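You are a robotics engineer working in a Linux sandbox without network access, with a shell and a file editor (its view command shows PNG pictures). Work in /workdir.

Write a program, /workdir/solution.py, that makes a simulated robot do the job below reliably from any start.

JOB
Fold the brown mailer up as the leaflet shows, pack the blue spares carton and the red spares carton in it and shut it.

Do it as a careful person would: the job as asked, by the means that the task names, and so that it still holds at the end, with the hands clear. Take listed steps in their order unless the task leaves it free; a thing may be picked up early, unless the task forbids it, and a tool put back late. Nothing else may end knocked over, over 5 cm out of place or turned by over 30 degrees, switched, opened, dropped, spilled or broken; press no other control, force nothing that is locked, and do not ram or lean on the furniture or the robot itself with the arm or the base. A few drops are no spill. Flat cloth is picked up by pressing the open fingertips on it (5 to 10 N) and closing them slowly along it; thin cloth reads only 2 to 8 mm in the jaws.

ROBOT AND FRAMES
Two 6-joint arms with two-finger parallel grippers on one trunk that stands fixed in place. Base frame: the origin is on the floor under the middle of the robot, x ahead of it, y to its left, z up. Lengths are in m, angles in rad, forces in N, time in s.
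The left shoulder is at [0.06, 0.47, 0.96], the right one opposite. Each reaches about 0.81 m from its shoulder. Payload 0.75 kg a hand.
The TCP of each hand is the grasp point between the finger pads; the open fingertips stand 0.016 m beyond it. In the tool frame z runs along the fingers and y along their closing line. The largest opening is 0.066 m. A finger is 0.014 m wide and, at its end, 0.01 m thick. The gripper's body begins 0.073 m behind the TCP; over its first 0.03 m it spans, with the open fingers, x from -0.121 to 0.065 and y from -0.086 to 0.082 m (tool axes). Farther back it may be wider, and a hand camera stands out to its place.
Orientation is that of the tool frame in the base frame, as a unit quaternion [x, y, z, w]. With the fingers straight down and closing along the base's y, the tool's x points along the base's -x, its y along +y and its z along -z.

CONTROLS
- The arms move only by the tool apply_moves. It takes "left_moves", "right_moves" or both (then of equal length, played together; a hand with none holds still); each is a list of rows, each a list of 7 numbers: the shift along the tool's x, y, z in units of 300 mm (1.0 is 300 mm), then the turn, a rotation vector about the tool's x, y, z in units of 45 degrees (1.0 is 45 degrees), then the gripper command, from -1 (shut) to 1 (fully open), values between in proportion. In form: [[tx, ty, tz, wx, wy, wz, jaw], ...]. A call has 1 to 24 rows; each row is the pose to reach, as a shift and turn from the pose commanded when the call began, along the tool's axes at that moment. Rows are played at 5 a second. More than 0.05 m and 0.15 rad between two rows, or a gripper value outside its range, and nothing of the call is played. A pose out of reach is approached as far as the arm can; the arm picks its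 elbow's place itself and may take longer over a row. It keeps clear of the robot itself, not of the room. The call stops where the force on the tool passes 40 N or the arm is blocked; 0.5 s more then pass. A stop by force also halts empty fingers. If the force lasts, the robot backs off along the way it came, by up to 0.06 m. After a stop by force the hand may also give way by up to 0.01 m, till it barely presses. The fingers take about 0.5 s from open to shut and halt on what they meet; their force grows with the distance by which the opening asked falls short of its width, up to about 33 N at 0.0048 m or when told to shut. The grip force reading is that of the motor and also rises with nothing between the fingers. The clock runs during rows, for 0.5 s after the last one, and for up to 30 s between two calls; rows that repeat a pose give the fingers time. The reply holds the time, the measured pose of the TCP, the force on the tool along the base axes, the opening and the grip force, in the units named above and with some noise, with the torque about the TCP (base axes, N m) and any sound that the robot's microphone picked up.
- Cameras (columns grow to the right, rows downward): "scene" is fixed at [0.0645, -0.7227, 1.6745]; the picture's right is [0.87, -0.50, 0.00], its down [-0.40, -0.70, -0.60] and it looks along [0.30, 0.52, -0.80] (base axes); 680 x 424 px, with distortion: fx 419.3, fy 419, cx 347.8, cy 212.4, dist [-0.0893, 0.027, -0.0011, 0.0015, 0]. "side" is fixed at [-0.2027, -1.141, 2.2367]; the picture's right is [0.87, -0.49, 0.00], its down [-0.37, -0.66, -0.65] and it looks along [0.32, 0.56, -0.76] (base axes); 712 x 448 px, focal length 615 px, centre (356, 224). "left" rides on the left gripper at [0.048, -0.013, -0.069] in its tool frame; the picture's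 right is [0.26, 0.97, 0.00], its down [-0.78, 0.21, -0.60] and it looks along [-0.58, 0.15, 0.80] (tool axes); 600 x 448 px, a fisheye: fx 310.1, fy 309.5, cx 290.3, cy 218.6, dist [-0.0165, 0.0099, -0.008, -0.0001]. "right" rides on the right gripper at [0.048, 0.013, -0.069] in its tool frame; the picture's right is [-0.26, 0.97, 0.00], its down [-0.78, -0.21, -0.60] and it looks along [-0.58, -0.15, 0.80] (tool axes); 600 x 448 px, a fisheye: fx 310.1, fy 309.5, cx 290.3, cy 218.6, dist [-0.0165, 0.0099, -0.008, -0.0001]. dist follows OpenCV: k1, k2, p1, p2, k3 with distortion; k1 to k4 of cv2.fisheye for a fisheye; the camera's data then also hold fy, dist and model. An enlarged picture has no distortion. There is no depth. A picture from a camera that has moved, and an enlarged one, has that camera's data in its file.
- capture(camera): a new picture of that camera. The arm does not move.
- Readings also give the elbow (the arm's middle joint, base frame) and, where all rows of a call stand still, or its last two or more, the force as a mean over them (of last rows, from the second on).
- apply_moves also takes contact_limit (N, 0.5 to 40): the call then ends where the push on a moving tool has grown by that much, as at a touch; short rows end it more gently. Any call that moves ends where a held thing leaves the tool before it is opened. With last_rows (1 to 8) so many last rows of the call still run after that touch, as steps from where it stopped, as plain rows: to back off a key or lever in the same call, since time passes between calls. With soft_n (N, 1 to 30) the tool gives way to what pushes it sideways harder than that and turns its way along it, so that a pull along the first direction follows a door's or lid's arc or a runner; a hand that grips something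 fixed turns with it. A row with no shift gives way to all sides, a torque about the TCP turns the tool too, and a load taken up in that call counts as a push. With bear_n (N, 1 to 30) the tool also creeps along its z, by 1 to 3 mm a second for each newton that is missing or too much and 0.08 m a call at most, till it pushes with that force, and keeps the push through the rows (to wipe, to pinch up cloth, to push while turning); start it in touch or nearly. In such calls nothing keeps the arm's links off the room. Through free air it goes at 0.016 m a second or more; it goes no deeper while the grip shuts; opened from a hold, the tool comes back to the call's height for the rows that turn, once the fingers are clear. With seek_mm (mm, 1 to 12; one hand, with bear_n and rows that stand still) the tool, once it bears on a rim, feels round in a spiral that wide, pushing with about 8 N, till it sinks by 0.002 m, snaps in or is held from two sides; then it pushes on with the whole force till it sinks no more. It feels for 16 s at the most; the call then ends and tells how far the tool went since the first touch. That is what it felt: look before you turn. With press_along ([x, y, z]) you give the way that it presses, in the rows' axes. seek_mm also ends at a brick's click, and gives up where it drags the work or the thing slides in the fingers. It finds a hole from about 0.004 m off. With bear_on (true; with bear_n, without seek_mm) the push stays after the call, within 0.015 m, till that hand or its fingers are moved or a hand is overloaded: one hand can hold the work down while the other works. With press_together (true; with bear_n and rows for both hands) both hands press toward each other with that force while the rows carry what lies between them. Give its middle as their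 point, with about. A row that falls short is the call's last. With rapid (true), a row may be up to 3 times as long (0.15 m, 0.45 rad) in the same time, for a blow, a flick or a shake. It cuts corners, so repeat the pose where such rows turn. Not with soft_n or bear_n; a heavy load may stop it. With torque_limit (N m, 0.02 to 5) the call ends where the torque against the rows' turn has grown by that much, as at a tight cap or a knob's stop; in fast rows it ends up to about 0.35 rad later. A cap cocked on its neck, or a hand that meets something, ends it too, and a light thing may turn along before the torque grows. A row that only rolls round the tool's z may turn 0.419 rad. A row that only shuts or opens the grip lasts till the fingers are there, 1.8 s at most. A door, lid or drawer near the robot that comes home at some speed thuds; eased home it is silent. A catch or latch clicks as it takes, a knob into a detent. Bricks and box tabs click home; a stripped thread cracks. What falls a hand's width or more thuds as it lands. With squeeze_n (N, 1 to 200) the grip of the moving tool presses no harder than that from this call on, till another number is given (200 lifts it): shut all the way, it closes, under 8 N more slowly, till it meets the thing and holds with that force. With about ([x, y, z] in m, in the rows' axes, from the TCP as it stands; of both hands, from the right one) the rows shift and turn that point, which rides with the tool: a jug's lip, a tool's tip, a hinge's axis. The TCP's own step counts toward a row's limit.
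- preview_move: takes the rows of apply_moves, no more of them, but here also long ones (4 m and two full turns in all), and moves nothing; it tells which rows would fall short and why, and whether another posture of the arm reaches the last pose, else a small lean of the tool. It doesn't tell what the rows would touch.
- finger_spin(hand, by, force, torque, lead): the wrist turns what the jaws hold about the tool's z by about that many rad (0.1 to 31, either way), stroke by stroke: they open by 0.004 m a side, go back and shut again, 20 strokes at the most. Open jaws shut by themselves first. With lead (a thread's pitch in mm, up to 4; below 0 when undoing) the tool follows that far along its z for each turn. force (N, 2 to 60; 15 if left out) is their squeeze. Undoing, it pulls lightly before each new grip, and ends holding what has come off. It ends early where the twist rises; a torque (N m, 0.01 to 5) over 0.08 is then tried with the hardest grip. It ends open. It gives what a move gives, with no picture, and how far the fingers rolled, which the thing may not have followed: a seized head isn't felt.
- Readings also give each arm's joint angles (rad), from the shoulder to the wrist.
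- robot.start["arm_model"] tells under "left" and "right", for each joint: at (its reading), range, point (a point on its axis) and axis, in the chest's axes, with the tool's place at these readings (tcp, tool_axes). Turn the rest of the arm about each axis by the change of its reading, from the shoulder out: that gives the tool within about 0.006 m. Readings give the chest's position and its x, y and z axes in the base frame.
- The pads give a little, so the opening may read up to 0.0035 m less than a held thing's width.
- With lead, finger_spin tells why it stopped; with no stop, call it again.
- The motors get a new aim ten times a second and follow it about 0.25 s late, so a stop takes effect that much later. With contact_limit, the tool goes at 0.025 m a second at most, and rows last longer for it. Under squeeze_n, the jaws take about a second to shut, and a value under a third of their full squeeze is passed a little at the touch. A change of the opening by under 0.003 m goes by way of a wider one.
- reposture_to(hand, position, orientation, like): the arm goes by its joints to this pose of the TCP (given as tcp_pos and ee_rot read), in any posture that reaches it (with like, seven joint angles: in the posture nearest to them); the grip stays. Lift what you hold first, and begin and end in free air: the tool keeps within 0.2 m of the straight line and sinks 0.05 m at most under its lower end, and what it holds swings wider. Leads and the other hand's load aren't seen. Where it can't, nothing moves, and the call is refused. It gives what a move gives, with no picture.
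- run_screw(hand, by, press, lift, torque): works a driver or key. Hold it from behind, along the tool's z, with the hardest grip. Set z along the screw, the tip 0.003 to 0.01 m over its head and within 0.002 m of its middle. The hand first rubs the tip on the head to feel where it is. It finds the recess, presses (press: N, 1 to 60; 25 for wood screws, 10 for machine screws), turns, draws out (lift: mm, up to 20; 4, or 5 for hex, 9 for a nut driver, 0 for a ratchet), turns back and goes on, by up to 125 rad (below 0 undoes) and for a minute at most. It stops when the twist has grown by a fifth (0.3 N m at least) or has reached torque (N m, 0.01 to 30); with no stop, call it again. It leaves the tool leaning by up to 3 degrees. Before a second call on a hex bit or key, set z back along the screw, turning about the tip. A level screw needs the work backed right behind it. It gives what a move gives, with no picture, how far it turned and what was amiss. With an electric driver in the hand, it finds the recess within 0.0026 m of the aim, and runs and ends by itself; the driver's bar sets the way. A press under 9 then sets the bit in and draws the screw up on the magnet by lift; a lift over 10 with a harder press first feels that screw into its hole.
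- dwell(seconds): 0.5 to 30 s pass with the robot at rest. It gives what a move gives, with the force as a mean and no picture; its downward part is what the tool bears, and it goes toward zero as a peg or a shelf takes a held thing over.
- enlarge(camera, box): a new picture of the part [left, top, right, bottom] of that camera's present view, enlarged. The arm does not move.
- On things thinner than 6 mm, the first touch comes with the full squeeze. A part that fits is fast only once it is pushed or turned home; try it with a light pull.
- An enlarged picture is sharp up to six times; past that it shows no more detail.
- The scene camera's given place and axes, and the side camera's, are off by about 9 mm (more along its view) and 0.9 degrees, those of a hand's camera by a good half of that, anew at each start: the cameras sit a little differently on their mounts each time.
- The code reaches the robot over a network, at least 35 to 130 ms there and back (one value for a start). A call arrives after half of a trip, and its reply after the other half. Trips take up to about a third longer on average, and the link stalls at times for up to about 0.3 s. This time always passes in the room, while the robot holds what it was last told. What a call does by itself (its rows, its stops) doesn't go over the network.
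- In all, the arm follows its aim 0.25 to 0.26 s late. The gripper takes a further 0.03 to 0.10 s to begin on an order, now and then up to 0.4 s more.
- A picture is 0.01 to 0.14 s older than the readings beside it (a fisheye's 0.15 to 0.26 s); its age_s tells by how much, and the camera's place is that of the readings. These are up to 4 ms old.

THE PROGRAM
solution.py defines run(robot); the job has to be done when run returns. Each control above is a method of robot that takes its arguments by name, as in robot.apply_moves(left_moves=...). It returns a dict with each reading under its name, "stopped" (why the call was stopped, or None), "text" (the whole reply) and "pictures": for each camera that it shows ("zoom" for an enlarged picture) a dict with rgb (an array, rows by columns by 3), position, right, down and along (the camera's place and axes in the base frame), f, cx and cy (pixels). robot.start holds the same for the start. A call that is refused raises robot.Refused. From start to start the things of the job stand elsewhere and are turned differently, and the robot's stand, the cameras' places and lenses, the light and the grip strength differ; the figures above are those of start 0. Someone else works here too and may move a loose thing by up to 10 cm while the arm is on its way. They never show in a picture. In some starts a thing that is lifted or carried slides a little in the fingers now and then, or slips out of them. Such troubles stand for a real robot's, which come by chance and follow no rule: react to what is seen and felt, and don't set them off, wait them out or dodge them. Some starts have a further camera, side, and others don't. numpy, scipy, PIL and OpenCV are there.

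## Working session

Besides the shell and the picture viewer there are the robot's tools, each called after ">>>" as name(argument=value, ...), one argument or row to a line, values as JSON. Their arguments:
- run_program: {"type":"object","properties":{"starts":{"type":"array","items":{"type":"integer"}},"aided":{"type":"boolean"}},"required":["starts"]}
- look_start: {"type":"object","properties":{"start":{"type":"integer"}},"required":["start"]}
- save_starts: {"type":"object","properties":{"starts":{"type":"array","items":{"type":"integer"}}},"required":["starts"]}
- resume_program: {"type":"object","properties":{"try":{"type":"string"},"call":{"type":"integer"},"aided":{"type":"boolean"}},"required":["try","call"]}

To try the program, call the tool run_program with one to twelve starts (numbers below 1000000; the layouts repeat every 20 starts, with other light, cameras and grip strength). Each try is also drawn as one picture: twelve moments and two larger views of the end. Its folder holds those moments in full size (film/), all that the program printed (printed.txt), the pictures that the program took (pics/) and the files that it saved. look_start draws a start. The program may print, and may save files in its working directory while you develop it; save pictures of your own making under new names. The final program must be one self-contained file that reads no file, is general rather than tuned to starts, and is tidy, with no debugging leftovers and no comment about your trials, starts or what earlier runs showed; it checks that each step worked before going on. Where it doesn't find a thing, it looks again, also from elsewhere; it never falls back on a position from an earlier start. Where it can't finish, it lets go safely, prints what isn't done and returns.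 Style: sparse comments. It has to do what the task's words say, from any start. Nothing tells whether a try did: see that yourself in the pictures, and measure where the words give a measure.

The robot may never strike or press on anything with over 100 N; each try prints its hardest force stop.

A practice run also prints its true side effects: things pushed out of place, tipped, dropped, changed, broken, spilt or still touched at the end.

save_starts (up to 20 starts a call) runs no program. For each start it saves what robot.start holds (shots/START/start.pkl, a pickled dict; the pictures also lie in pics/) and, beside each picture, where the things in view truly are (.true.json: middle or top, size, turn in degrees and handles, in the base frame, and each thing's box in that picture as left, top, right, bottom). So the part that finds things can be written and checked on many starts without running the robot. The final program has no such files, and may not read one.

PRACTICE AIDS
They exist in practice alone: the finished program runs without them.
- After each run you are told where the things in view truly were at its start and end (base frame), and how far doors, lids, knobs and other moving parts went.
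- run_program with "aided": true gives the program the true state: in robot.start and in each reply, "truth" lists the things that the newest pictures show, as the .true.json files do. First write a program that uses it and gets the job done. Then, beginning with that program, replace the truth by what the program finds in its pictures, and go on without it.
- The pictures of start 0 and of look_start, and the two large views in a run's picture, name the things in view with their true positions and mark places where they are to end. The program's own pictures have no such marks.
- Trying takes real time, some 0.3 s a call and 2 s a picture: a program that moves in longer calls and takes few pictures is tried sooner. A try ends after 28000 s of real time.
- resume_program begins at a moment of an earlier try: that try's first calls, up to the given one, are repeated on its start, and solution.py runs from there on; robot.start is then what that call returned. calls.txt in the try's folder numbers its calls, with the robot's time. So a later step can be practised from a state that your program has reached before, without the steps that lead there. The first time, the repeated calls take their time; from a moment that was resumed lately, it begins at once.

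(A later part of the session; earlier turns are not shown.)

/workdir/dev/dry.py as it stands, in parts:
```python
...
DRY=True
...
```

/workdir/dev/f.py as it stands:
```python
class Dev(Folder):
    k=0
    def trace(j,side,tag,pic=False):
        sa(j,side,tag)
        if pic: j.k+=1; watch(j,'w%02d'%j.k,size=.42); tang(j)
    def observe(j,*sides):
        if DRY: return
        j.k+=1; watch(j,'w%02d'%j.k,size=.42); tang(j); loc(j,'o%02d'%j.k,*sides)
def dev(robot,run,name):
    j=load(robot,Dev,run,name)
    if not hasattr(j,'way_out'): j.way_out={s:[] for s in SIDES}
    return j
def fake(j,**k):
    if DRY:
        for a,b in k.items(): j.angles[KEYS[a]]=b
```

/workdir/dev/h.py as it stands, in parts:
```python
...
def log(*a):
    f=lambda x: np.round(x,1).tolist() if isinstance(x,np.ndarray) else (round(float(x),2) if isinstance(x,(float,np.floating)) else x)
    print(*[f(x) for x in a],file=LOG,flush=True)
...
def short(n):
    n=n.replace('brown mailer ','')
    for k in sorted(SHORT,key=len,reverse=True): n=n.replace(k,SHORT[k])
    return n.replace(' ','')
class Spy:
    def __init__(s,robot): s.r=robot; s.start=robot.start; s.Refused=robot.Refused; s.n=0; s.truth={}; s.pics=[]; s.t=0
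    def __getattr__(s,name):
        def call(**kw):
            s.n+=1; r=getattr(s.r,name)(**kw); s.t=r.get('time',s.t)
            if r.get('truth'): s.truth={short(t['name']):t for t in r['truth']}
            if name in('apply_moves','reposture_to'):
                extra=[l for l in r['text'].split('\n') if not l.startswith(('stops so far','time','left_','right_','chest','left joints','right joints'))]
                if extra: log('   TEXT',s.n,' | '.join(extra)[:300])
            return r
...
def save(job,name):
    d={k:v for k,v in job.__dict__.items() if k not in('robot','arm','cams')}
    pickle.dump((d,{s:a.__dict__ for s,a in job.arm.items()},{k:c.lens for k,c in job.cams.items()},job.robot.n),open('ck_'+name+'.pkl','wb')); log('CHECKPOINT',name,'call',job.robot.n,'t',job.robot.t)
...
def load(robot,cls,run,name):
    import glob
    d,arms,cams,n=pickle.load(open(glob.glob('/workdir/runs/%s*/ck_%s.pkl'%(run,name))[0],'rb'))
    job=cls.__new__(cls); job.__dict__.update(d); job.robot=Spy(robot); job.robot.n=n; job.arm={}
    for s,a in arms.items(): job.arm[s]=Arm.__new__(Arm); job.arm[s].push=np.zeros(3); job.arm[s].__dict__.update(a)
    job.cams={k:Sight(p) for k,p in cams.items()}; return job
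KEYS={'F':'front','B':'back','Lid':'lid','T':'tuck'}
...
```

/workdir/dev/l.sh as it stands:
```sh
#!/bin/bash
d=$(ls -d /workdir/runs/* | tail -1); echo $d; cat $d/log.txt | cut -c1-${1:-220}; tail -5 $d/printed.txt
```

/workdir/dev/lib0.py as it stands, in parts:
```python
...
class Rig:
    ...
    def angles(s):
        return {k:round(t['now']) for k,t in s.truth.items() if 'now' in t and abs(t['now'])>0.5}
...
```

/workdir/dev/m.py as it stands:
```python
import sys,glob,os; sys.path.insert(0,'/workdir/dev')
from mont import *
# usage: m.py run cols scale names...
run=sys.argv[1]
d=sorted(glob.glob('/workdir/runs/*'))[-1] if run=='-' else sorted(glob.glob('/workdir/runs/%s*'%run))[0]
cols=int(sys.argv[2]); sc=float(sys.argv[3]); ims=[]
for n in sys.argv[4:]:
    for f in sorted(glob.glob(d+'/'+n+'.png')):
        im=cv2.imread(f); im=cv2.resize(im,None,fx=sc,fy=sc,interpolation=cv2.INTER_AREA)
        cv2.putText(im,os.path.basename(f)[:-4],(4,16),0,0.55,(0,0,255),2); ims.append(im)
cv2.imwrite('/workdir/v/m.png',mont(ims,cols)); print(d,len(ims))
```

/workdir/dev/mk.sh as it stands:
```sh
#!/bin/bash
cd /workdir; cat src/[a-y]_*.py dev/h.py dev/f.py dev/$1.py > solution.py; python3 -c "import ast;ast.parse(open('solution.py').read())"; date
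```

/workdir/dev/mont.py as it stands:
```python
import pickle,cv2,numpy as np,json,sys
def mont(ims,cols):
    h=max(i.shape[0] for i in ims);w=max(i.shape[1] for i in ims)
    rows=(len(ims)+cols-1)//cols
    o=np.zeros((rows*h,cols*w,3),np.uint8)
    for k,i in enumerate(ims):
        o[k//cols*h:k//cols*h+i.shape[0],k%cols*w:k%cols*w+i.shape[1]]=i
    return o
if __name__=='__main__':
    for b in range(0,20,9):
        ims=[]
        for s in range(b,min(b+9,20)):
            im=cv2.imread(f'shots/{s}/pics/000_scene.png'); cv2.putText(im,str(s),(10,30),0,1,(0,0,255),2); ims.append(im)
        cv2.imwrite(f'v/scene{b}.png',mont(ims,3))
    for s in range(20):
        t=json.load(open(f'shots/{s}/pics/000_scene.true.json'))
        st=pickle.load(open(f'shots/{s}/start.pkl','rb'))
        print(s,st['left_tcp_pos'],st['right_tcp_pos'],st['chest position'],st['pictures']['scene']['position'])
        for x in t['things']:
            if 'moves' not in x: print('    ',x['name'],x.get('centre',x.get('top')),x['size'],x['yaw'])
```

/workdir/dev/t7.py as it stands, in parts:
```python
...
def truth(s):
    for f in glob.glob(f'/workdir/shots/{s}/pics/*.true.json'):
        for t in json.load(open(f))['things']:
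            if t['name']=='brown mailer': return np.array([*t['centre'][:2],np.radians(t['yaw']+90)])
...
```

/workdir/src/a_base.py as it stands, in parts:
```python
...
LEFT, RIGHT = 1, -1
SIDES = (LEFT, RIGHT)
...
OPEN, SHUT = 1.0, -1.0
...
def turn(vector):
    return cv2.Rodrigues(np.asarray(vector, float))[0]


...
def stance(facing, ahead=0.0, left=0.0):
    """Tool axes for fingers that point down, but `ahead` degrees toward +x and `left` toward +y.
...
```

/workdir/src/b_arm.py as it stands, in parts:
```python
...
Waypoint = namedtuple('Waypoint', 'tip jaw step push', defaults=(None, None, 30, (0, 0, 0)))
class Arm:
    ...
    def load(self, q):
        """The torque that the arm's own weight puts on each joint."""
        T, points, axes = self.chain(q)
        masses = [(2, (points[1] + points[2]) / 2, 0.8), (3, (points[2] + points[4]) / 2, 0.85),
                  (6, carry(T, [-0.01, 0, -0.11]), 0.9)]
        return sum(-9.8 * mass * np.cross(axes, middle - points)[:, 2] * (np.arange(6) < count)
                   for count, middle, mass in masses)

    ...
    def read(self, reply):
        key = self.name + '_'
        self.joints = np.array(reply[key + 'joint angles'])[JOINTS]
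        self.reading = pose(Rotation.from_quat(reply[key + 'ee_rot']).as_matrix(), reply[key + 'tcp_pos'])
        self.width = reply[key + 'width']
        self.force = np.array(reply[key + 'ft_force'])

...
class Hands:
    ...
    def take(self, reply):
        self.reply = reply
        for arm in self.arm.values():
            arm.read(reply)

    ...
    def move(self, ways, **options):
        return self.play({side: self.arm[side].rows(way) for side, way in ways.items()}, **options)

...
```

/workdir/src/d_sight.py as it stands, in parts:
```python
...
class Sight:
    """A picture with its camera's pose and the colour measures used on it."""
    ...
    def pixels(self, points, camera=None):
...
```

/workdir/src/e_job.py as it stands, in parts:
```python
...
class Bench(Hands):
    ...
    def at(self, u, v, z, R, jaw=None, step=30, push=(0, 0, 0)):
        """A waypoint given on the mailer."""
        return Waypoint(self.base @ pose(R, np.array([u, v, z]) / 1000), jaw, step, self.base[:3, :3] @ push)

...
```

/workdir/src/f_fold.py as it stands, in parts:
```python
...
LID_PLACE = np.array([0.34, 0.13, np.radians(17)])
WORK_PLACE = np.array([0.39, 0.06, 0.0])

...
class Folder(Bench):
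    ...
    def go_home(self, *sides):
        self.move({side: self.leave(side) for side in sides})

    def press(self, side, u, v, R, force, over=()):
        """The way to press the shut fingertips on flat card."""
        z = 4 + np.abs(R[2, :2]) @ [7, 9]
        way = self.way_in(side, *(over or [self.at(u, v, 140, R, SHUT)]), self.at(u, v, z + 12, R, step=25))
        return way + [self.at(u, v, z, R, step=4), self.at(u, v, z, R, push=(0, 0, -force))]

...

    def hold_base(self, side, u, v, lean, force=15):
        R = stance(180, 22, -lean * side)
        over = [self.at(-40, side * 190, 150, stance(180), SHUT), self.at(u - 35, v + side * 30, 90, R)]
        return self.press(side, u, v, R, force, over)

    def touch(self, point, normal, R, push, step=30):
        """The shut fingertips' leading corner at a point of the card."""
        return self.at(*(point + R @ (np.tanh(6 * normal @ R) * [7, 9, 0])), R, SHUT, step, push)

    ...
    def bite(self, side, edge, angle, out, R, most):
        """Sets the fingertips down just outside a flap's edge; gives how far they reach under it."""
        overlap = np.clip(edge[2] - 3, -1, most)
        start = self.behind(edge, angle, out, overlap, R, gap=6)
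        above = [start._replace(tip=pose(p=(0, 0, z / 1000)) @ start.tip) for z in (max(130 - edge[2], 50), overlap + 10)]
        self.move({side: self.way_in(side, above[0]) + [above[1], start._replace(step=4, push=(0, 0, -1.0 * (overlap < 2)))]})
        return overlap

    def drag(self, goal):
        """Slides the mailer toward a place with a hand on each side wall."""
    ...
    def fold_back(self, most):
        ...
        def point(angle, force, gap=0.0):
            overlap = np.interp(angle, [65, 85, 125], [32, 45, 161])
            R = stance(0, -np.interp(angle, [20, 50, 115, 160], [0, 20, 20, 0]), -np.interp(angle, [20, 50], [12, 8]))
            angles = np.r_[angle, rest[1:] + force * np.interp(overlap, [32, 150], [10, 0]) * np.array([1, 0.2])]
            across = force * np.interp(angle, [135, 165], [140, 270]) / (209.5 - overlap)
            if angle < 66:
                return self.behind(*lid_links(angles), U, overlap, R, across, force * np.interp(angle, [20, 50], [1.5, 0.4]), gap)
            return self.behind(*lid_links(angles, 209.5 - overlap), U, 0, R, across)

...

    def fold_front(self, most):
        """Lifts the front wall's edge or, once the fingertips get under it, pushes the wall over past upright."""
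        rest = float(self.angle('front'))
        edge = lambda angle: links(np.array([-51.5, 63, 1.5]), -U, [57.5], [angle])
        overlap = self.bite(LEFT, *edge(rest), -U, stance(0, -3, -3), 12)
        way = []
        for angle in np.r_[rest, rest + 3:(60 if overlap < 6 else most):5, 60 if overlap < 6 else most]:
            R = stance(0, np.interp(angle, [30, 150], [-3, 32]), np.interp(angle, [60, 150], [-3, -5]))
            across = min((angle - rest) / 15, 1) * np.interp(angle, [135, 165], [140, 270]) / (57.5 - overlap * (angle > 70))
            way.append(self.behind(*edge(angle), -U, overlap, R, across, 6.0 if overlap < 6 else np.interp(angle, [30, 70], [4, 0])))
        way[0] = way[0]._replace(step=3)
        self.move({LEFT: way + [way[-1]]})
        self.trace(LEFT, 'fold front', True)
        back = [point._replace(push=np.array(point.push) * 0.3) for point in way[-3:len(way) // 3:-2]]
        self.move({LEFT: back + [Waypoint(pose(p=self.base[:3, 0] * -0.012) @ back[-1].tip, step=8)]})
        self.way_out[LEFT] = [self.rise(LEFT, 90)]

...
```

>>> resume_program(
  try="024_start19",
  call=88,
  aided=true,
)

```text
start 19: the program crashed; ended at 209 s after 26 calls; force stops 0; side effects: mailer is still touched; picture: runs/026_start19/film.png
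truly, at the start (base frame, m): brown mailer middle [0.351, 0.015, 0.741], turned -65.0 degrees; blue spares carton middle [0.625, -0.107, 0.748], turned 157.0 degrees; brown mailer inside top [0.354, 0.017, 0.743], turned -65.0 degrees; red spares carton middle [0.524, -0.144, 0.748], turned -38.0 degrees; brown mailer right inner wall middle [0.429, -0.154, 0.741], turned to -0.0 degrees (shut 90.0, open 0.0); brown mailer right wall top middle [0.416, -0.126, 0.741], turned to -0.0 degrees (shut 90.0, open 0.0); brown mailer right outer wall middle [0.402, -0.096, 0.741], turned to -0.0 degrees (shut 90.0, open 0.0); brown mailer right front ear middle [0.326, -0.12, 0.741], turned to -0.0 degrees (shut 90.0, open 0.0); fifth rib middle [0.459, -0.373, 0.762], turned 0.0 degrees; third rib middle [0.491, -0.369, 0.762], turned 0.0 degrees; brown mailer left outer wall middle [0.3, 0.126, 0.741], turned to -0.0 degrees (shut 90.0, open 0.0); brown mailer right back ear middle [0.47, -0.054, 0.741], turned to 0.0 degrees (shut 90.0, open 0.0); brown mailer left wall top middle [0.286, 0.156, 0.741], turned to -0.0 degrees (shut 90.0, open 0.0); brown mailer left back ear middle [0.376, 0.15, 0.741], turned to 0.0 degrees (shut 90.0, open 0.0); brown mailer left inner wall middle [0.273, 0.184, 0.741], turned to -0.0 degrees (shut 90.0, open 0.0); seventh rib middle [0.523, -0.377, 0.762], turned 0.0 degrees
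truly, at the end (base frame, m): brown mailer middle [0.386, 0.07, 0.741], turned -88.0 degrees; blue spares carton middle [0.625, -0.107, 0.748], turned 157.0 degrees; brown mailer inside top [0.39, 0.07, 0.743], turned -88.0 degrees; red spares carton middle [0.524, -0.144, 0.748], turned -38.0 degrees; brown mailer right outer wall middle [0.39, -0.052, 0.741], turned to 0.0 degrees (shut 90.0, open 0.0); brown mailer right back ear middle [0.452, -0.04, 0.767], turned to -1.1 degrees (shut 90.0, open 0.0); brown mailer back wall middle [0.448, 0.073, 0.769], turned to 69.1 degrees (shut 90.0, open 0.0); brown mailer right wall top middle [0.392, -0.085, 0.742], turned to -0.1 degrees (shut 90.0, open 0.0); brown mailer right front ear middle [0.311, -0.045, 0.742], turned to 0.1 degrees (shut 90.0, open 0.0); brown mailer front wall middle [0.305, 0.067, 0.742], turned to 0.2 degrees (shut 90.0, open 0.0); brown mailer right lid wing middle [0.474, -0.03, 0.844], turned to 0.1 degrees (shut 90.0, open 0.0); brown mailer right inner wall middle [0.393, -0.116, 0.742], turned to 0.1 degrees (shut 90.0, open 0.0); brown mailer lid middle [0.47, 0.074, 0.844], turned to 6.6 degrees (shut 90.0, open 0.0); brown mailer left lid wing middle [0.466, 0.177, 0.844], turned to 0.0 degrees (shut 90.0, open 0.0); brown mailer left back ear middle [0.443, 0.185, 0.767], turned to -1.1 degrees (shut 90.0, open 0.0); brown mailer left outer wall middle [0.381, 0.193, 0.742], turned to 0.0 degrees (shut 90.0, open 0.0)
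truly, parts that move: brown mailer right inner wall turns from 90 (shut) to 0 (open) degrees: -0 at the start, -0 to 0.8 on the way, 0.1 at the end; brown mailer right wall top turns from 90 (shut) to 0 (open) degrees: -0 at the start, -0.6 to 0.9 on the way, -0.1 at the end; brown mailer right outer wall turns from 90 (shut) to 0 (open) degrees: -0 at the start, -1 to 0.1 on the way, 0 at the end; brown mailer right front ear turns from 90 (shut) to 0 (open) degrees: -0 at the start, -0 to 0.1 on the way, 0.1 at the end; brown mailer left outer wall turns from 90 (shut) to 0 (open) degrees: -0 at the start, -0 to 0.2 on the way, 0 at the end; brown mailer right back ear turns from 90 (shut) to 0 (open) degrees: 0 at the start, -10.2 to 0.1 on the way, -1.1 at the end; brown mailer left wall top turns from 90 (shut) to 0 (open) degrees: -0 at the start, -0.2 to 0.5 on the way, -0.1 at the end; brown mailer left back ear turns from 90 (shut) to 0 (open) degrees: 0 at the start, -10.2 to 0.1 on the way, -1.1 at the end
Traceback (most recent call last):
  File "solution.py", line 951, in run
    j.move({RIGHT:j.hold_base(RIGHT,20,-58,28)}); j.observe(LEFT); save(j,'held')
                                                                   ~~~~^^^^^^^^^^
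  File "solution.py", line 891, in save
    pickle.dump((d,{s:a.__dict__ for s,a in job.arm.items()},{k:c.lens for k,c in job.cams.items()},job.robot.n),open('ck_'+name+'.pkl','wb')); log('CHECKPOINT',name,'call',job.robot.n,'t',job.robot.t)
    ~~~~~~~~~~~^^^^^^^^^^^^^^^^^^^^^^^^^^^^^^^^^^^^^^^^^^^^^^^^^^^^^^^^^^^^^^^^^^^^^^^^^^^^^^^^^^^^^^^^^^^^^^^^^^^^^^^^^^^^^^^^^^^^^^^^^^^^^^^
_pickle.PicklingError: Can't pickle <class '<run_path>.Waypoint'>: import of module '<run_path>' failed
```

```bash
cd /workdir && dev/l.sh; python3 dev/m.py - 3 0.6 'w0*'
```

```text
/workdir/runs/026_start19
## w01 91 B=21  | box err -3 1 0.4 tilt 0
## o01 92 moved [2.1, -0.8, 0.3] [(282, 295)] B=21  | box err -5 2 0.1 tilt 0
   fold back l [20.8, -9.3, 33.0] e [8.3, -3.5, 14.3] w 0.0 B=142 Lid=8 lBE=-10 rBE=-10  | box err -5 2 1.1 tilt 0
## w02 96 B=142 Lid=8 lBE=-10 rBE=-10  | box err -5 2 1.1 tilt 0
## w03 100 Lid=7  | box err -6 1 1.1 tilt 0
## o03 102 moved [-2.3, -0.6, 0.5] [(100, 313), (137, 368)] Lid=7  | box err -4 2 0.5 tilt 0
CHECKPOINT back call 102 t 179.5
## w04 108   | box err -5 10 2.0 tilt 0
## o04 110 moved [-0.6, 7.8, 1.7] [(100, 384), (139, 421)]   | box err -4 2 0.3 tilt 0
[389.4, 67.8, 1.7]
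## w05 113 B=69 Lid=7  | box err -3 2 0.3 tilt 0
## o05 114 moved [0.4, -0.1, -0.1] [(264, 318)] B=69 Lid=7  | box err -4 2 0.3 tilt 0
                                                                   ~~~~^^^^^^^^^^
  File "solution.py", line 891, in save
    pickle.dump((d,{s:a.__dict__ for s,a in job.arm.items()},{k:c.lens for k,c in job.cams.items()},job.robot.n),open('ck_'+name+'.pkl','wb')); log('CHECKPOINT',name,'call',job.robot.n,'t',job.robot.t)
    ~~~~~~~~~~~^^^^^^^^^^^^^^^^^^^^^^^^^^^^^^^^^^^^^^^^^^^^^^^^^^^^^^^^^^^^^^^^^^^^^^^^^^^^^^^^^^^^^^^^^^^^^^^^^^^^^^^^^^^^^^^^^^^^^^^^^^^^^^^
_pickle.PicklingError: Can't pickle <class '<run_path>.Waypoint'>: import of module '<run_path>' failed
/workdir/runs/026_start19 5
```

View /workdir/v/m.png

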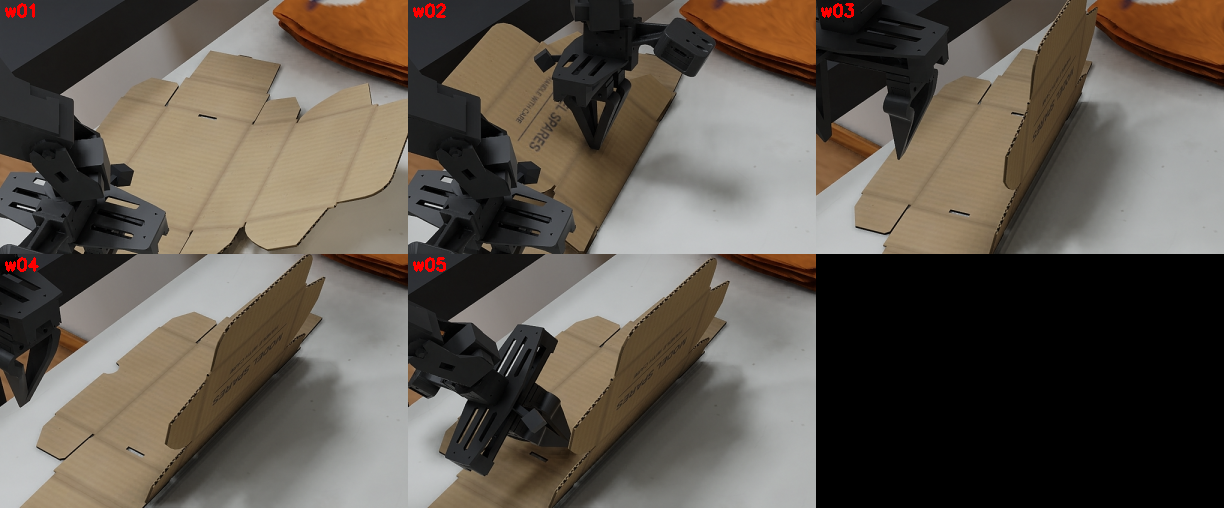

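```bash
cd /workdir
python3 - <<'E'
import re
s=open('dev/h.py').read()
s=s.replace("d={k:v for k,v in job.__dict__.items() if k not in('robot','arm','cams')}","d={k:v for k,v in job.__dict__.items() if k not in('robot','arm','cams')}; d['way_out']={s:[tuple(p) for p in w] for s,w in job.way_out.items()}")
s=s.replace("    job.cams={k:Sight(p) for k,p in cams.items()}; return job","    job.way_out={s:[Waypoint(*p) for p in w] for s,w in d.get('way_out',{1:[],-1:[]}).items()}\n    job.cams={k:Sight(p) for k,p in cams.items()}; return job")
s=s.replace("if r.get('truth'): s.truth={short(t['name']):t for t in r['truth']}","if r.get('truth'):\n                if s.t!=s.tt and name in('capture','enlarge') and s.moved: s.truth={}; s.moved=False\n                if name in('capture','enlarge'): s.truth.update({short(t['name']):t for t in r['truth']})\n                else: s.truth={short(t['name']):t for t in r['truth']}; s.moved=True")
s=s.replace("s.pics=[]; s.t=0","s.pics=[]; s.t=0; s.tt=-1; s.moved=True")
open('dev/h.py','w').write(s)
s=open('src/f_fold.py').read()
s=s.replace("def fold_front(self, most):","def fold_front(self, most, wait=0):").replace("        self.trace(LEFT, 'fold front', True)\n","        if wait: self.take(self.robot.dwell(seconds=wait))\n        self.trace(LEFT, 'fold front', True)\n")
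open('src/f_fold.py','w').write(s)
E
cat > dev/x2.py <<'E'
def run(robot):
    j=dev(robot,'026','back'); j.angles['back']=69
    j.drag(WORK_PLACE); j.observe(*SIDES); log(j.place*[1000,1000,57.3])
    j.move({RIGHT:j.hold_base(RIGHT,20,-58,28)}); j.observe(LEFT); save(j,'held')
    for k in range(2):
        j.fold_front(150); j.go_home(LEFT); fake(j,F=(23,76)[k]); j.observe(LEFT)
    save(j,'front0')
    for wait in (0,25):
        j.fold_front(150,wait); j.go_home(LEFT); j.observe(LEFT)
    j.go_home(RIGHT); j.observe(*SIDES); save(j,'front')
E
dev/mk.sh x2
```

```text
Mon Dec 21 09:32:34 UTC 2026
```

>>> resume_program(
  try="026_start19",
  call=102,
  aided=true,
)

```text
start 19: the program ran to its end; ended at 306 s after 46 calls; force stops 0; side effects: none; picture: runs/027_start19/film.png
truly, at the start (base frame, m): brown mailer middle [0.351, 0.015, 0.741], turned -65.0 degrees; blue spares carton middle [0.625, -0.107, 0.748], turned 157.0 degrees; brown mailer inside top [0.354, 0.017, 0.743], turned -65.0 degrees; red spares carton middle [0.524, -0.144, 0.748], turned -38.0 degrees; brown mailer right inner wall middle [0.429, -0.154, 0.741], turned to -0.0 degrees (shut 90.0, open 0.0); brown mailer right wall top middle [0.416, -0.126, 0.741], turned to -0.0 degrees (shut 90.0, open 0.0); brown mailer right outer wall middle [0.402, -0.096, 0.741], turned to -0.0 degrees (shut 90.0, open 0.0); brown mailer right front ear middle [0.326, -0.12, 0.741], turned to -0.0 degrees (shut 90.0, open 0.0); fifth rib middle [0.459, -0.373, 0.762], turned 0.0 degrees; third rib middle [0.491, -0.369, 0.762], turned 0.0 degrees; brown mailer left outer wall middle [0.3, 0.126, 0.741], turned to -0.0 degrees (shut 90.0, open 0.0); brown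 mailer right back ear middle [0.47, -0.054, 0.741], turned to 0.0 degrees (shut 90.0, open 0.0); brown mailer left wall top middle [0.286, 0.156, 0.741], turned to -0.0 degrees (shut 90.0, open 0.0); brown mailer left back ear middle [0.376, 0.15, 0.741], turned to 0.0 degrees (shut 90.0, open 0.0); brown mailer left inner wall middle [0.273, 0.184, 0.741], turned to -0.0 degrees (shut 90.0, open 0.0); seventh rib middle [0.523, -0.377, 0.762], turned 0.0 degrees
truly, at the end (base frame, m): brown mailer middle [0.402, 0.071, 0.741], turned -98.0 degrees; blue spares carton middle [0.625, -0.107, 0.748], turned 157.0 degrees; brown mailer inside top [0.406, 0.07, 0.743], turned -98.0 degrees; red spares carton middle [0.524, -0.144, 0.748], turned -38.0 degrees; brown mailer right lid wing middle [0.468, -0.042, 0.845], turned to 0.1 degrees (shut 90.0, open 0.0); brown mailer left lid wing middle [0.496, 0.162, 0.845], turned to 0.0 degrees (shut 90.0, open 0.0); brown mailer right inner wall middle [0.377, -0.114, 0.742], turned to 0.0 degrees (shut 90.0, open 0.0); brown mailer left inner wall middle [0.427, 0.256, 0.742], turned to 0.1 degrees (shut 90.0, open 0.0); brown mailer right wall top middle [0.382, -0.083, 0.742], turned to -0.1 degrees (shut 90.0, open 0.0); brown mailer left wall top middle [0.423, 0.224, 0.742], turned to -0.1 degrees (shut 90.0, open 0.0); brown mailer right back ear middle [0.448, -0.049, 0.767], turned to -1.0 degrees (shut 90.0, open 0.0); brown mailer right outer wall middle [0.386, -0.051, 0.742], turned to 0.0 degrees (shut 90.0, open 0.0); brown mailer left back ear middle [0.478, 0.174, 0.767], turned to -1.0 degrees (shut 90.0, open 0.0); brown mailer left outer wall middle [0.418, 0.192, 0.742], turned to 0.3 degrees (shut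 90.0, open 0.0); brown mailer left front ear middle [0.339, 0.193, 0.742], turned to 0.3 degrees (shut 90.0, open 0.0); brown mailer right front ear middle [0.309, -0.03, 0.742], turned to 0.1 degrees (shut 90.0, open 0.0)
truly, parts that move: brown mailer right inner wall turns from 90 (shut) to 0 (open) degrees: -0 at the start, -0 to 0.8 on the way, 0 at the end; brown mailer right wall top turns from 90 (shut) to 0 (open) degrees: -0 at the start, -0.6 to 0.9 on the way, -0.1 at the end; brown mailer right outer wall turns from 90 (shut) to 0 (open) degrees: -0 at the start, -0.9 to 0.1 on the way, 0 at the end; brown mailer right front ear turns from 90 (shut) to 0 (open) degrees: -0 at the start, -0 to 0.1 on the way, 0.1 at the end; brown mailer left outer wall turns from 90 (shut) to 0 (open) degrees: -0 at the start, -0 to 0.7 on the way, 0.3 at the end; brown mailer right back ear turns from 90 (shut) to 0 (open) degrees: 0 at the start, -10.4 to 0.1 on the way, -1 at the end; brown mailer left wall top turns from 90 (shut) to 0 (open) degrees: -0 at the start, -0.2 to 0.5 on the way, -0.1 at the end; brown mailer left back ear turns from 90 (shut) to 0 (open) degrees: 0 at the start, -10.4 to 0.1 on the way, -1 at the end
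```

```bash
cd /workdir && dev/l.sh; python3 dev/m.py - 4 0.5 'w*'
```

```text
/workdir/runs/027_start19
## w04 108   | box err -4 9 2.0 tilt 0
## o04 110 moved [-0.2, 7.2, 1.2] [(249, 337), (268, 331)]   | box err -4 2 0.8 tilt 0
[389.8, 67.2, 1.2]
## w05 113 B=70 Lid=10  | box err -3 3 0.8 tilt 0
## o05 114 moved [1.0, 0.5, 0.0] [(258, 321)] B=70 Lid=10  | box err -4 2 0.7 tilt 0
CHECKPOINT held call 114 t 209.1
   fold front l [-76.6, 71.9, 48.9] e [11.8, 9.5, -2.0] w 0.0 B=70 Lid=10  | box err 1 2 -2.3 tilt 0
## w06 117 B=70 Lid=10  | box err 1 2 -2.3 tilt 0
## w07 120 B=70 Lid=10  | box err 1 2 -2.3 tilt 0
## o07 121 moved [4.8, 1.7, -3.4] [(262, 318)] B=70 Lid=10  | box err -4 1 1.2 tilt 0
   fold front l [-76.9, 71.2, 49.8] e [11.4, 8.8, -1.0] w 0.1 B=70 Lid=10  | box err 0 1 -1.8 tilt 0
## w08 124 B=70 Lid=10  | box err 0 1 -1.8 tilt 0
## w09 127 B=70 Lid=10  | box err 0 1 -1.8 tilt 0
## o09 128 moved [2.3, -0.5, -2.9] [(253, 322)] B=70 Lid=10  | box err -2 1 1.0 tilt 0
CHECKPOINT front0 call 128 t 241.0
   fold front l [-77.3, 70.4, 49.4] e [11.0, 8.0, -1.5] w 0.0 B=70 Lid=10  | box err 1 2 -1.0 tilt 0
## w10 131 B=70 Lid=10  | box err 1 2 -1.0 tilt 0
## w11 134 B=70 Lid=10  | box err 1 2 -1.0 tilt 0
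## o11 135 moved [4.4, 0.6, -1.5] [(255, 316)] B=70 Lid=10  | box err -3 2 0.5 tilt 0
   fold front l [-78.8, 69.5, 52.0] e [9.5, 7.1, 1.1] w 0.0 B=70 Lid=10  | box err -0 2 -1.5 tilt 0
## w12 139 B=70 Lid=10  | box err -0 2 -1.5 tilt 0
## w13 142 B=70 Lid=10  | box err -0 2 -1.5 tilt 0
## o13 143 moved [2.4, -1.0, -2.0] [(255, 318)] B=70 Lid=10  | box err -3 3 0.5 tilt 0
## w14 146   | box err -3 3 0.5 tilt 0
## o14 148 moved [1.9, 0.1, 0.3] [(295, 343), (279, 318)]   | box err -5 3 0.2 tilt 0
CHECKPOINT front call 148 t 305.9
/workdir/runs/027_start19 11
```

View /workdir/v/m.png

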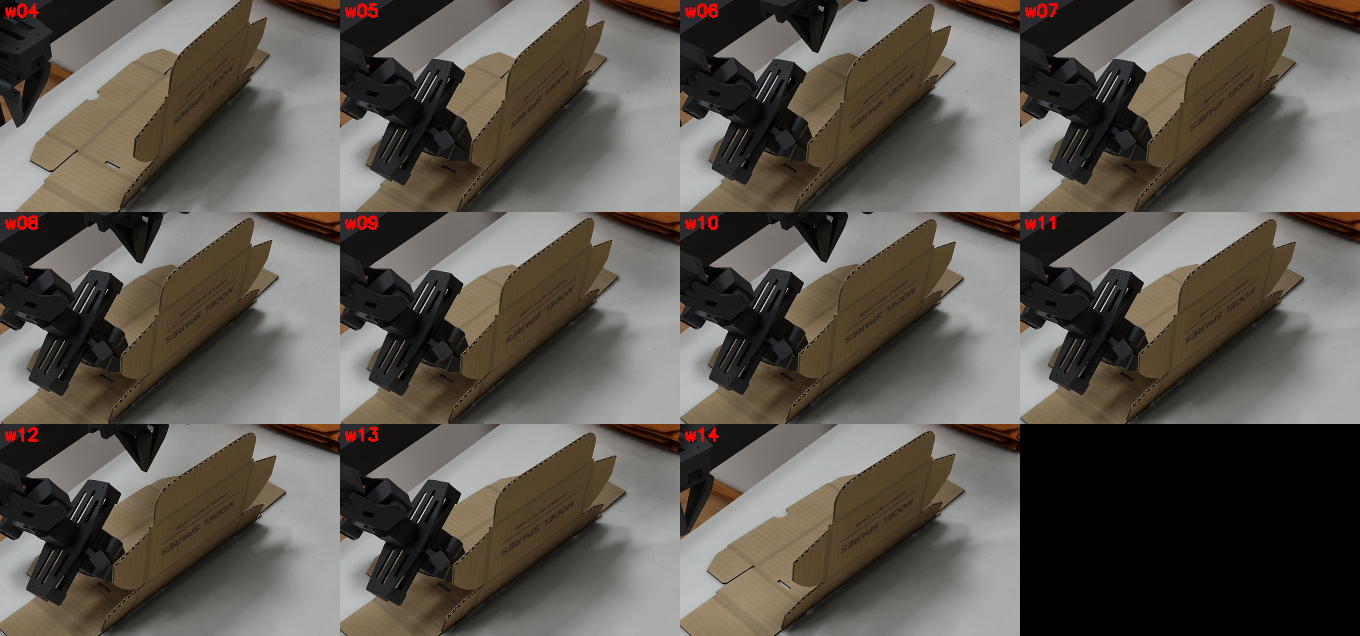

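```bash
cd /workdir
python3 - <<'E'
s=open('src/f_fold.py').read()
s=s.replace("WORK_PLACE = np.array([0.39, 0.06, 0.0])","WORK_PLACE = np.array([0.42, 0.06, 0.0])")
old=s[s.index("    def hold_base("):s.index("    def touch(")]
new='''    def hold_base(self, side, u, v, R, force=20):
        level = turn(np.cross(R[:, 2], -Z)) @ R
        over = [self.at(-40, side * 190, 150, level, SHUT), self.at(u - 35, v + side * 30, 90, R)]
        return self.press(side, u, v, R, force, over)

'''
s=s.replace(old,new)
s=s.replace("np.array([-51.5, 63, 1.5])","np.array([-51.5, 30, 1.5])")
s=s.replace("overlap = self.bite(LEFT, *edge(rest), -U, stance(0, -3, -3), 12)","overlap = self.bite(LEFT, *edge(rest), -U, stance(90, -3, -10), 12)")
s=s.replace("R = stance(0, np.interp(angle, [30, 150], [-3, 32]), np.interp(angle, [60, 150], [-3, -5]))","R = stance(90, np.interp(angle, [30, 140], [-3, 15]), np.interp(angle, [10, 60], [-10, -15]))")
s=s.replace("np.interp(angle, [135, 165], [140, 270]) / (57.5","np.interp(angle, [125, 145], [140, 220]) / (57.5")
s=s.replace("across = force * np.interp(angle, [135, 165], [140, 270])","across = force * np.interp(angle, [125, 145], [140, 220])")
open('src/f_fold.py','w').write(s)
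E
cat > dev/x2.py <<'E'
def run(robot):
    j=dev(robot,'026','back'); j.angles['back']=69
    j.drag(WORK_PLACE); j.observe(*SIDES); log(j.place*[1000,1000,57.3])
    j.move({RIGHT:j.hold_base(RIGHT,20,-22,stance(-90,20,25))}); j.observe(LEFT); save(j,'held')
    for k in range(2):
        j.fold_front(146); j.go_home(LEFT); fake(j,F=(23,76)[k]); j.observe(LEFT)
    save(j,'front0')
    for wait in (0,25):
        j.fold_front(146,wait*(not DRY)); j.go_home(LEFT); j.observe(LEFT)
    j.go_home(RIGHT); j.observe(*SIDES); save(j,'front')
E
dev/mk.sh x2; python3 dev/dry.py | cut -c1-260; cat dev/grip.py
```

```text
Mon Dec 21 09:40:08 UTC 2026
37 hh148 | l ->[0,178,5] q3>125 q4 0..28 q5>18 q6 -40..124 body(31,rail,l.wing) fing(1,f-10,l.inner) z83 x0.19 | r ->[0,-178,5] q3>63 q4 0..13 q5>52 q6 -45..121 body(32,rail,r.wing) fing(1,f-10,r.inner) z82 x0.31
13 hh262 | l ->[105,76,5] q3>106 q4 17..27 q5>19 q6 99..104 body(-27,mid,l.wing) fing(-15,f13,l.wing) z82 x0.20 | r ->[4,-265,5] q3>73 q4 13..13 q5>43 q6 117..123 body(37,rail,r.wing) fing(1,f-10,r.inner) z82 x0.31
37 hh153 | l ->[-20,200,175] q3>99 q4 0..17 q5>39 q6 -62..106 body(32,rail,l.wing) fing(1,f-10,l.inner) z82 x0.33 | r ->[-20,-200,175] q3>78 q4 0..13 q5>43 q6 -43..128 body(32,rail,r.wing) fing(1,f-10,r.inner) z82 x0.33
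   # [ 4.20000000e+02  6.00000000e+01 -6.36157793e-15]
44 hh134 | r ->[20,-22,10] q3>72 q4 -3..0 q5>23 q6 -37..149 body(8,rail,r.wing) fing(1,f-10,base) z39 x0.30
34 hh7 | l ->[-124,28,2] q3>97 q4 0..13 q5>39 q6 -55..135 body(75,bigcam,tuck) fing(3,f-10,front) z79 x0.21
18 hh8 | l ->[-90,28,52] q3>101 q4 12..14 q5>38 q6 127..129 body(77,rail,base) fing(-2,f-10,front) z79 x0.22
 7 hh13 | l ->[-126,28,25] q3>101 q4 13..14 q5>39 q6 127..129 body(95,rail,l.wing) fing(20,f-10,front) z101 x0.21
31 hh14 | l ->[-20,200,175] q3>99 q4 0..14 q5>41 q6 -62..133 body(70,bigcam,tuck) fing(21,f-10,front) z101 x0.21
36 hh7 | l ->[-124,28,12] q3>98 q4 0..13 q5>41 q6 -55..134 body(67,mid,front) fing(3,f-11,front) z89 x0.21
29 hh-2 | l ->[-23,24,28] q3>99 q4 -3..15 q5>27 q6 127..138 body(48,rail,l.wing) fing(-3,f-10,front) z80 x0.22
11 hh1 | l ->[-100,28,42] q3>99 q4 -3..12 q5>28 q6 127..138 body(50,rail,l.wing) fing(14,f10,front) z83 x0.23
31 hh30 | l ->[-20,200,175] q3>99 q4 0..12 q5>35 q6 -62..133 body(79,bigcam,tuck) fing(14,f10,front) z109 x0.23
35 hh19 | l ->[-86,28,46] q3>91 q4 0..11 q5>49 q6 -55..131 body(63,bigcam,tuck) fing(4,f-11,front) z123 x0.42
19 hh-2 | l ->[-23,24,28] q3>97 q4 -3..11 q5>27 q6 128..138 body(36,mid,front) fing(-6,f-10,front) z80 x0.25
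 7 hh0 | l ->[-59,26,44] q3>99 q4 -3..3 q5>27 q6 132..138 body(38,mid,front) fing(-5,f10,front) z82 x0.26
31 hh18 | l ->[-20,200,175] q3>98 q4 0..3 q5>32 q6 -62..135 body(62,mid,front) fing(-5,f10,front) z106 x0.26
35 hh19 | l ->[-86,28,46] q3>91 q4 0..11 q5>49 q6 -55..131 body(63,bigcam,tuck) fing(4,f-11,front) z123 x0.42
19 hh-2 | l ->[-23,24,28] q3>97 q4 -3..11 q5>27 q6 128..138 body(36,mid,front) fing(-6,f-10,front) z80 x0.25
 7 hh0 | l ->[-59,26,44] q3>99 q4 -3..3 q5>27 q6 132..138 body(38,mid,front) fing(-5,f10,front) z82 x0.26
31 hh18 | l ->[-20,200,175] q3>98 q4 0..3 q5>32 q6 -62..135 body(62,mid,front) fing(-5,f10,front) z106 x0.26
43 hh134 | r ->[-20,-200,175] q3>72 q4 -3..0 q5>23 q6 -43..149 body(-5,rail,front) fing(1,f-10,base) z39 x0.30
# boxes in tool frame (mm, TCP origin): x0,x1,y0,y1,z0,z1
BODY={'rail':(-32,32,-86,86,-100,-73),'mid':(-36,36,-35,35,-125,-73),'bigcam':(-121,-68,-24,24,-135,-88),'arm':(-70,-30,-14,14,-130,-100),'smallcam':(38,65,-22,22,-92,-66),'wrist':(-22,22,-28,28,-215,-125)}
def fingers(w):
    out={}
    for s in(1,-1):
        for k,(z0,z1,hx,t) in enumerate([(0,16,7,10),(-20,0,11,14),(-42,-20,17,21),(-73,-42,25,28)]):
            y=sorted([s*w/2,s*(w/2+t)]); out['f%d%d'%(s,k)]=(-hx,hx,*y,z0,z1)
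    return out
```

View /workdir/runs/027_start19/film.png

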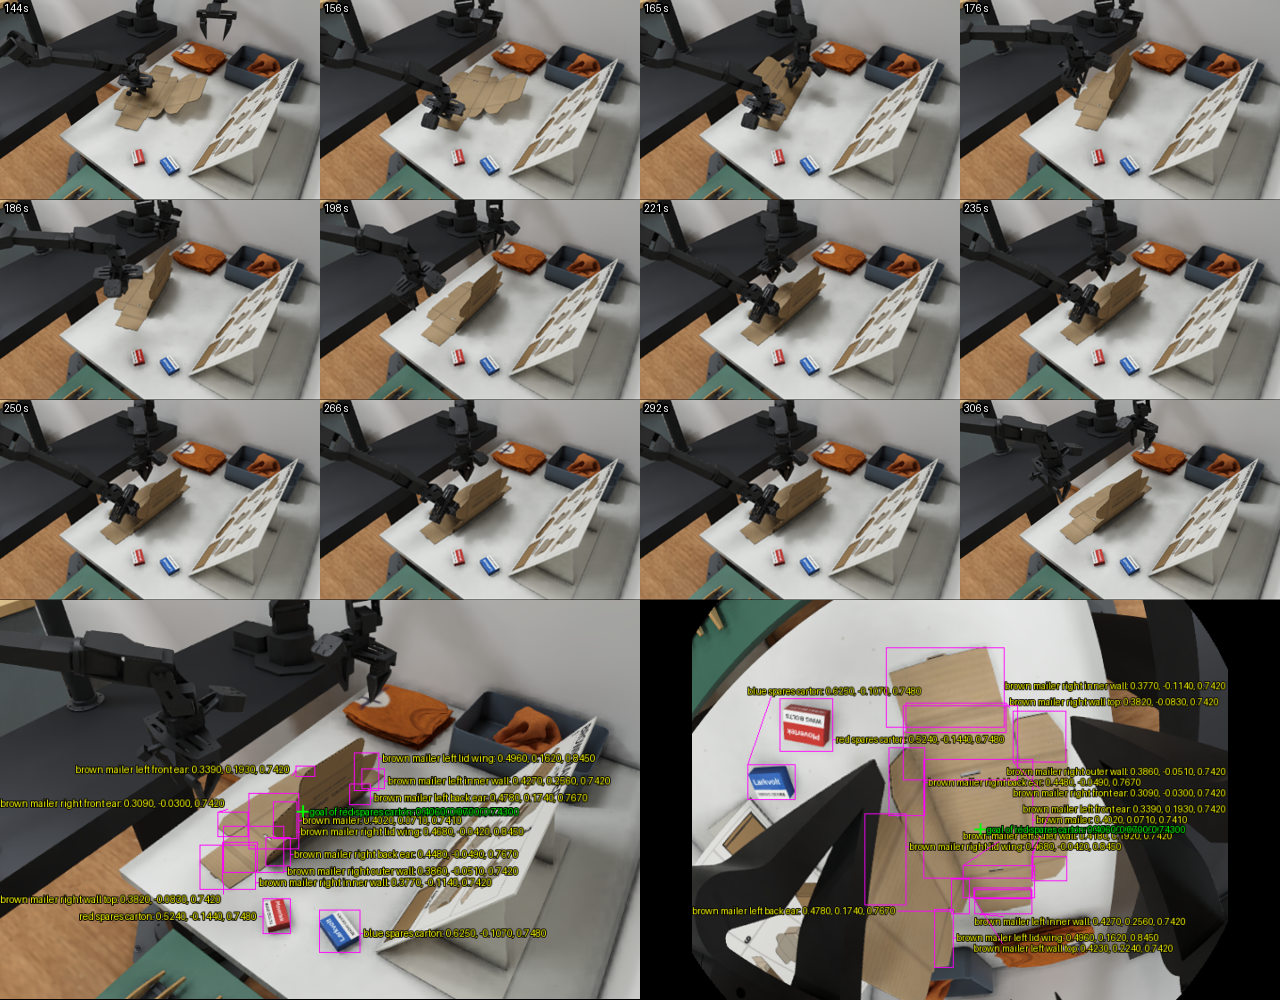

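```bash
cd /workdir && ls shots/19 shots/19/pics; ls runs/027_start19 | head -50; cat dev/lib0.py | head -40
```

```text
shots/19:
pics
start.pkl

shots/19/pics:
000_left.json
000_left.png
000_left.true.json
000_right.json
000_right.png
000_right.true.json
000_scene.json
000_scene.png
000_scene.true.json
000_side.json
000_side.png
000_side.true.json
calls.txt
ck_front.pkl
ck_front0.pkl
ck_held.pkl
film
film.png
log.txt
o04.pkl
o04l.png
o04r.png
o05.pkl
o05l.png
o07.pkl
o07l.png
o09.pkl
o09l.png
o11.pkl
o11l.png
o13.pkl
o13l.png
o14.pkl
o14l.png
o14r.png
pics
printed.txt
solution.py
w04.png
w05.png
w06.png
w07.png
w08.png
w09.png
w10.png
w11.png
w12.png
w13.png
w14.png
import numpy as np, cv2, json, pickle
from scipy.spatial.transform import Rotation as Rot, Slerp
H=('left','right')
LOG=open('log.txt','a')
def log(*a):
    print(*[np.round(x,4).tolist() if isinstance(x,np.ndarray) else (round(x,4) if isinstance(x,float) else x) for x in a],file=LOG,flush=True)
def unit(v):
    v=np.asarray(v,float); return v/np.linalg.norm(v)
def frame(z,y):
    z=unit(z); y=np.asarray(y,float); y=unit(y-z*(y@z)); return np.column_stack([np.cross(y,z),y,z])
def rv(v): return Rot.from_rotvec(v).as_matrix()
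def lg(R): return Rot.from_matrix(R).as_rotvec()
class Rig:
    def __init__(s,robot):
        s.robot=robot; s.r=robot.start; s.cmd={}; s.jaw={}; s.n=0
        for h in H:
            s.cmd[h]=s.pose(h); s.jaw[h]=float(np.clip(s.r[h+'_width']/0.033-1,-1,1))
    def pose(s,h): return np.array(s.r[h+'_tcp_pos']),Rot.from_quat(s.r[h+'_ee_rot']).as_matrix()
    def play(s,paths,**kw):
        n=max(len(p) for p in paths.values())
        for a in range(0,n,24):
            rows={};last={}
            for h,path in paths.items():
                p0,R0=s.cmd[h]; rr=[]
                for k in range(a,min(n,a+24)):
                    p,R,j=path[min(k,len(path)-1)]
                    rr.append([*(R0.T@(p-p0)/0.3),*(lg(R0.T@R)/(np.pi/4)),float(j)])
                rows[h+'_moves']=np.array(rr).tolist(); last[h]=(p,R,j)
            s.r=s.robot.apply_moves(**rows,**kw); s.n+=1
            for h in paths:
                s.cmd[h]=last[h][:2]; s.jaw[h]=last[h][2]
            if s.r['stopped']:
                log('STOP',s.r['stopped'])
                for h in paths: s.cmd[h]=s.pose(h)
                return False
        return True
    def line(s,h,way,step=0.04,turn=0.14):
        p0,R0=s.cmd[h]; j0=s.jaw[h]; out=[]
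        for w in way:
            p,R,j=(list(w)+[None,None])[:3]
```

```bash
cd /workdir && cat > dev/t13.py <<'E'
import pickle,sys
exec(open('/workdir/src/a_base.py').read()); exec(open('/workdir/src/c_model.py').read()); exec(open('/workdir/src/d_sight.py').read())
ims=[]
for n,cam in ((19,'scene'),(19,'side'),(0,'scene'),(0,'side')):
    st=pickle.load(open('/workdir/shots/%d/start.pkl'%n,'rb')); S=Sight(st['pictures'][cam])
    im=cv2.resize(np.clip((S.lens['rgb'][:,:,::-1]/255.)**0.5*255,0,255).astype(np.uint8),None,fx=1.5,fy=1.5)
    for (x,z),c in (((.16,.833),(0,0,255)),((.20,.833),(0,255,0)),((.22,.74),(255,0,0))):
        P=np.array([[x,y,z] for y in np.arange(-.3,.6,.03)])
        for p in S.pixels(P): cv2.circle(im,tuple(np.round(p*1.5).astype(int).tolist()),1,c,-1)
    ims.append(im[60:460,100:700])
cv2.imwrite('/workdir/v/m.png',np.vstack([np.hstack(ims[:2]),np.hstack(ims[2:])]))
E
python3 dev/t13.py
```

```text
(no output)
```

View /workdir/v/m.png

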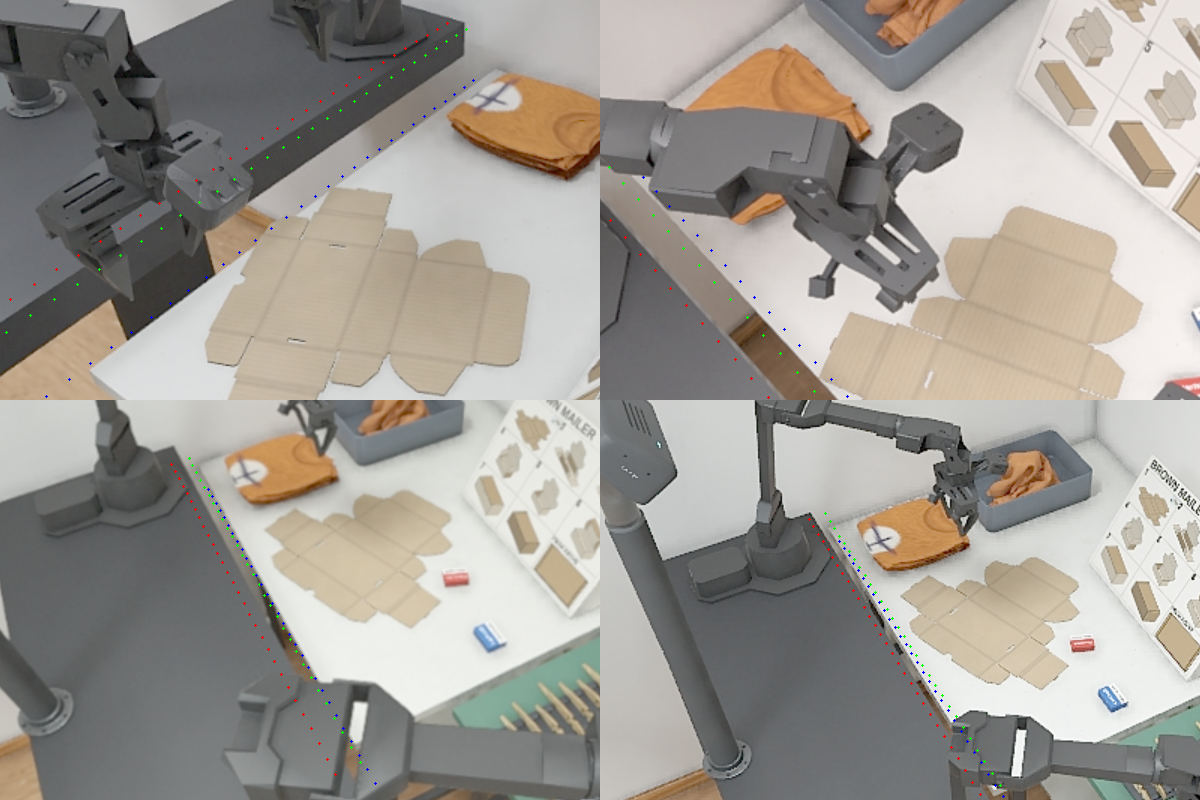

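```bash
cd /workdir && cat dev/t12.py | head -30
```

```text
import pickle,json,glob,sys
for f in 'a_base c_model d_sight'.split(): exec(open('/workdir/src/%s.py'%f).read())
sys.path.insert(0,'/workdir/dev'); from mont import mont
ims=[]
for s in range(20):
    st=pickle.load(open('/workdir/shots/%d/start.pkl'%s,'rb')); pics=st['pictures']
    S=Sight(pics['scene']); c=0.0035
    xs,ys=np.arange(0.85,0.05,-c),np.arange(0.55,-0.45,-c)
    g=np.stack([*np.meshgrid(xs,ys,indexing='ij'),np.full((len(xs),len(ys)),.74)],-1)
    uv=S.pixels(g).astype(np.float32); im=cv2.remap(pics['scene']['rgb'],uv[...,0],uv[...,1],cv2.INTER_LINEAR)[:,:,::-1].copy()
    px=lambda p:(int((0.55-p[1])/c),int((0.85-p[0])/c))
    for pl,col,keep in (((0.345,0.125,np.radians(17)),(255,0,0),lambda n:True),((0.36,0.05,0),(0,160,0),lambda n:(n if isinstance(n,str) else n[0]) not in('lid','tuck','wing','back','back ear'))):
        B=flat_pose(*pl,0)
        for p in PATTERN.panels:
            if keep(p[0]): cv2.polylines(im,[np.array([px(carry(B,[u/1000,v/1000,0])) for u,v in p[4]])],True,col,1)
    for f in glob.glob('/workdir/shots/%d/pics/*.true.json'%s):
        T=json.load(open(f)); T=T if isinstance(T,list) else T.get('things',T)
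        for t in T:
            if t['name'].endswith('spares carton') and 'goal' not in t['name']: cv2.circle(im,px(t['centre']),9,(255,0,255),1)
    cv2.putText(im,str(s),(4,16),0,.6,(0,0,255),2); ims.append(im)
cv2.imwrite('/workdir/v/m.png',mont(ims,5))
```

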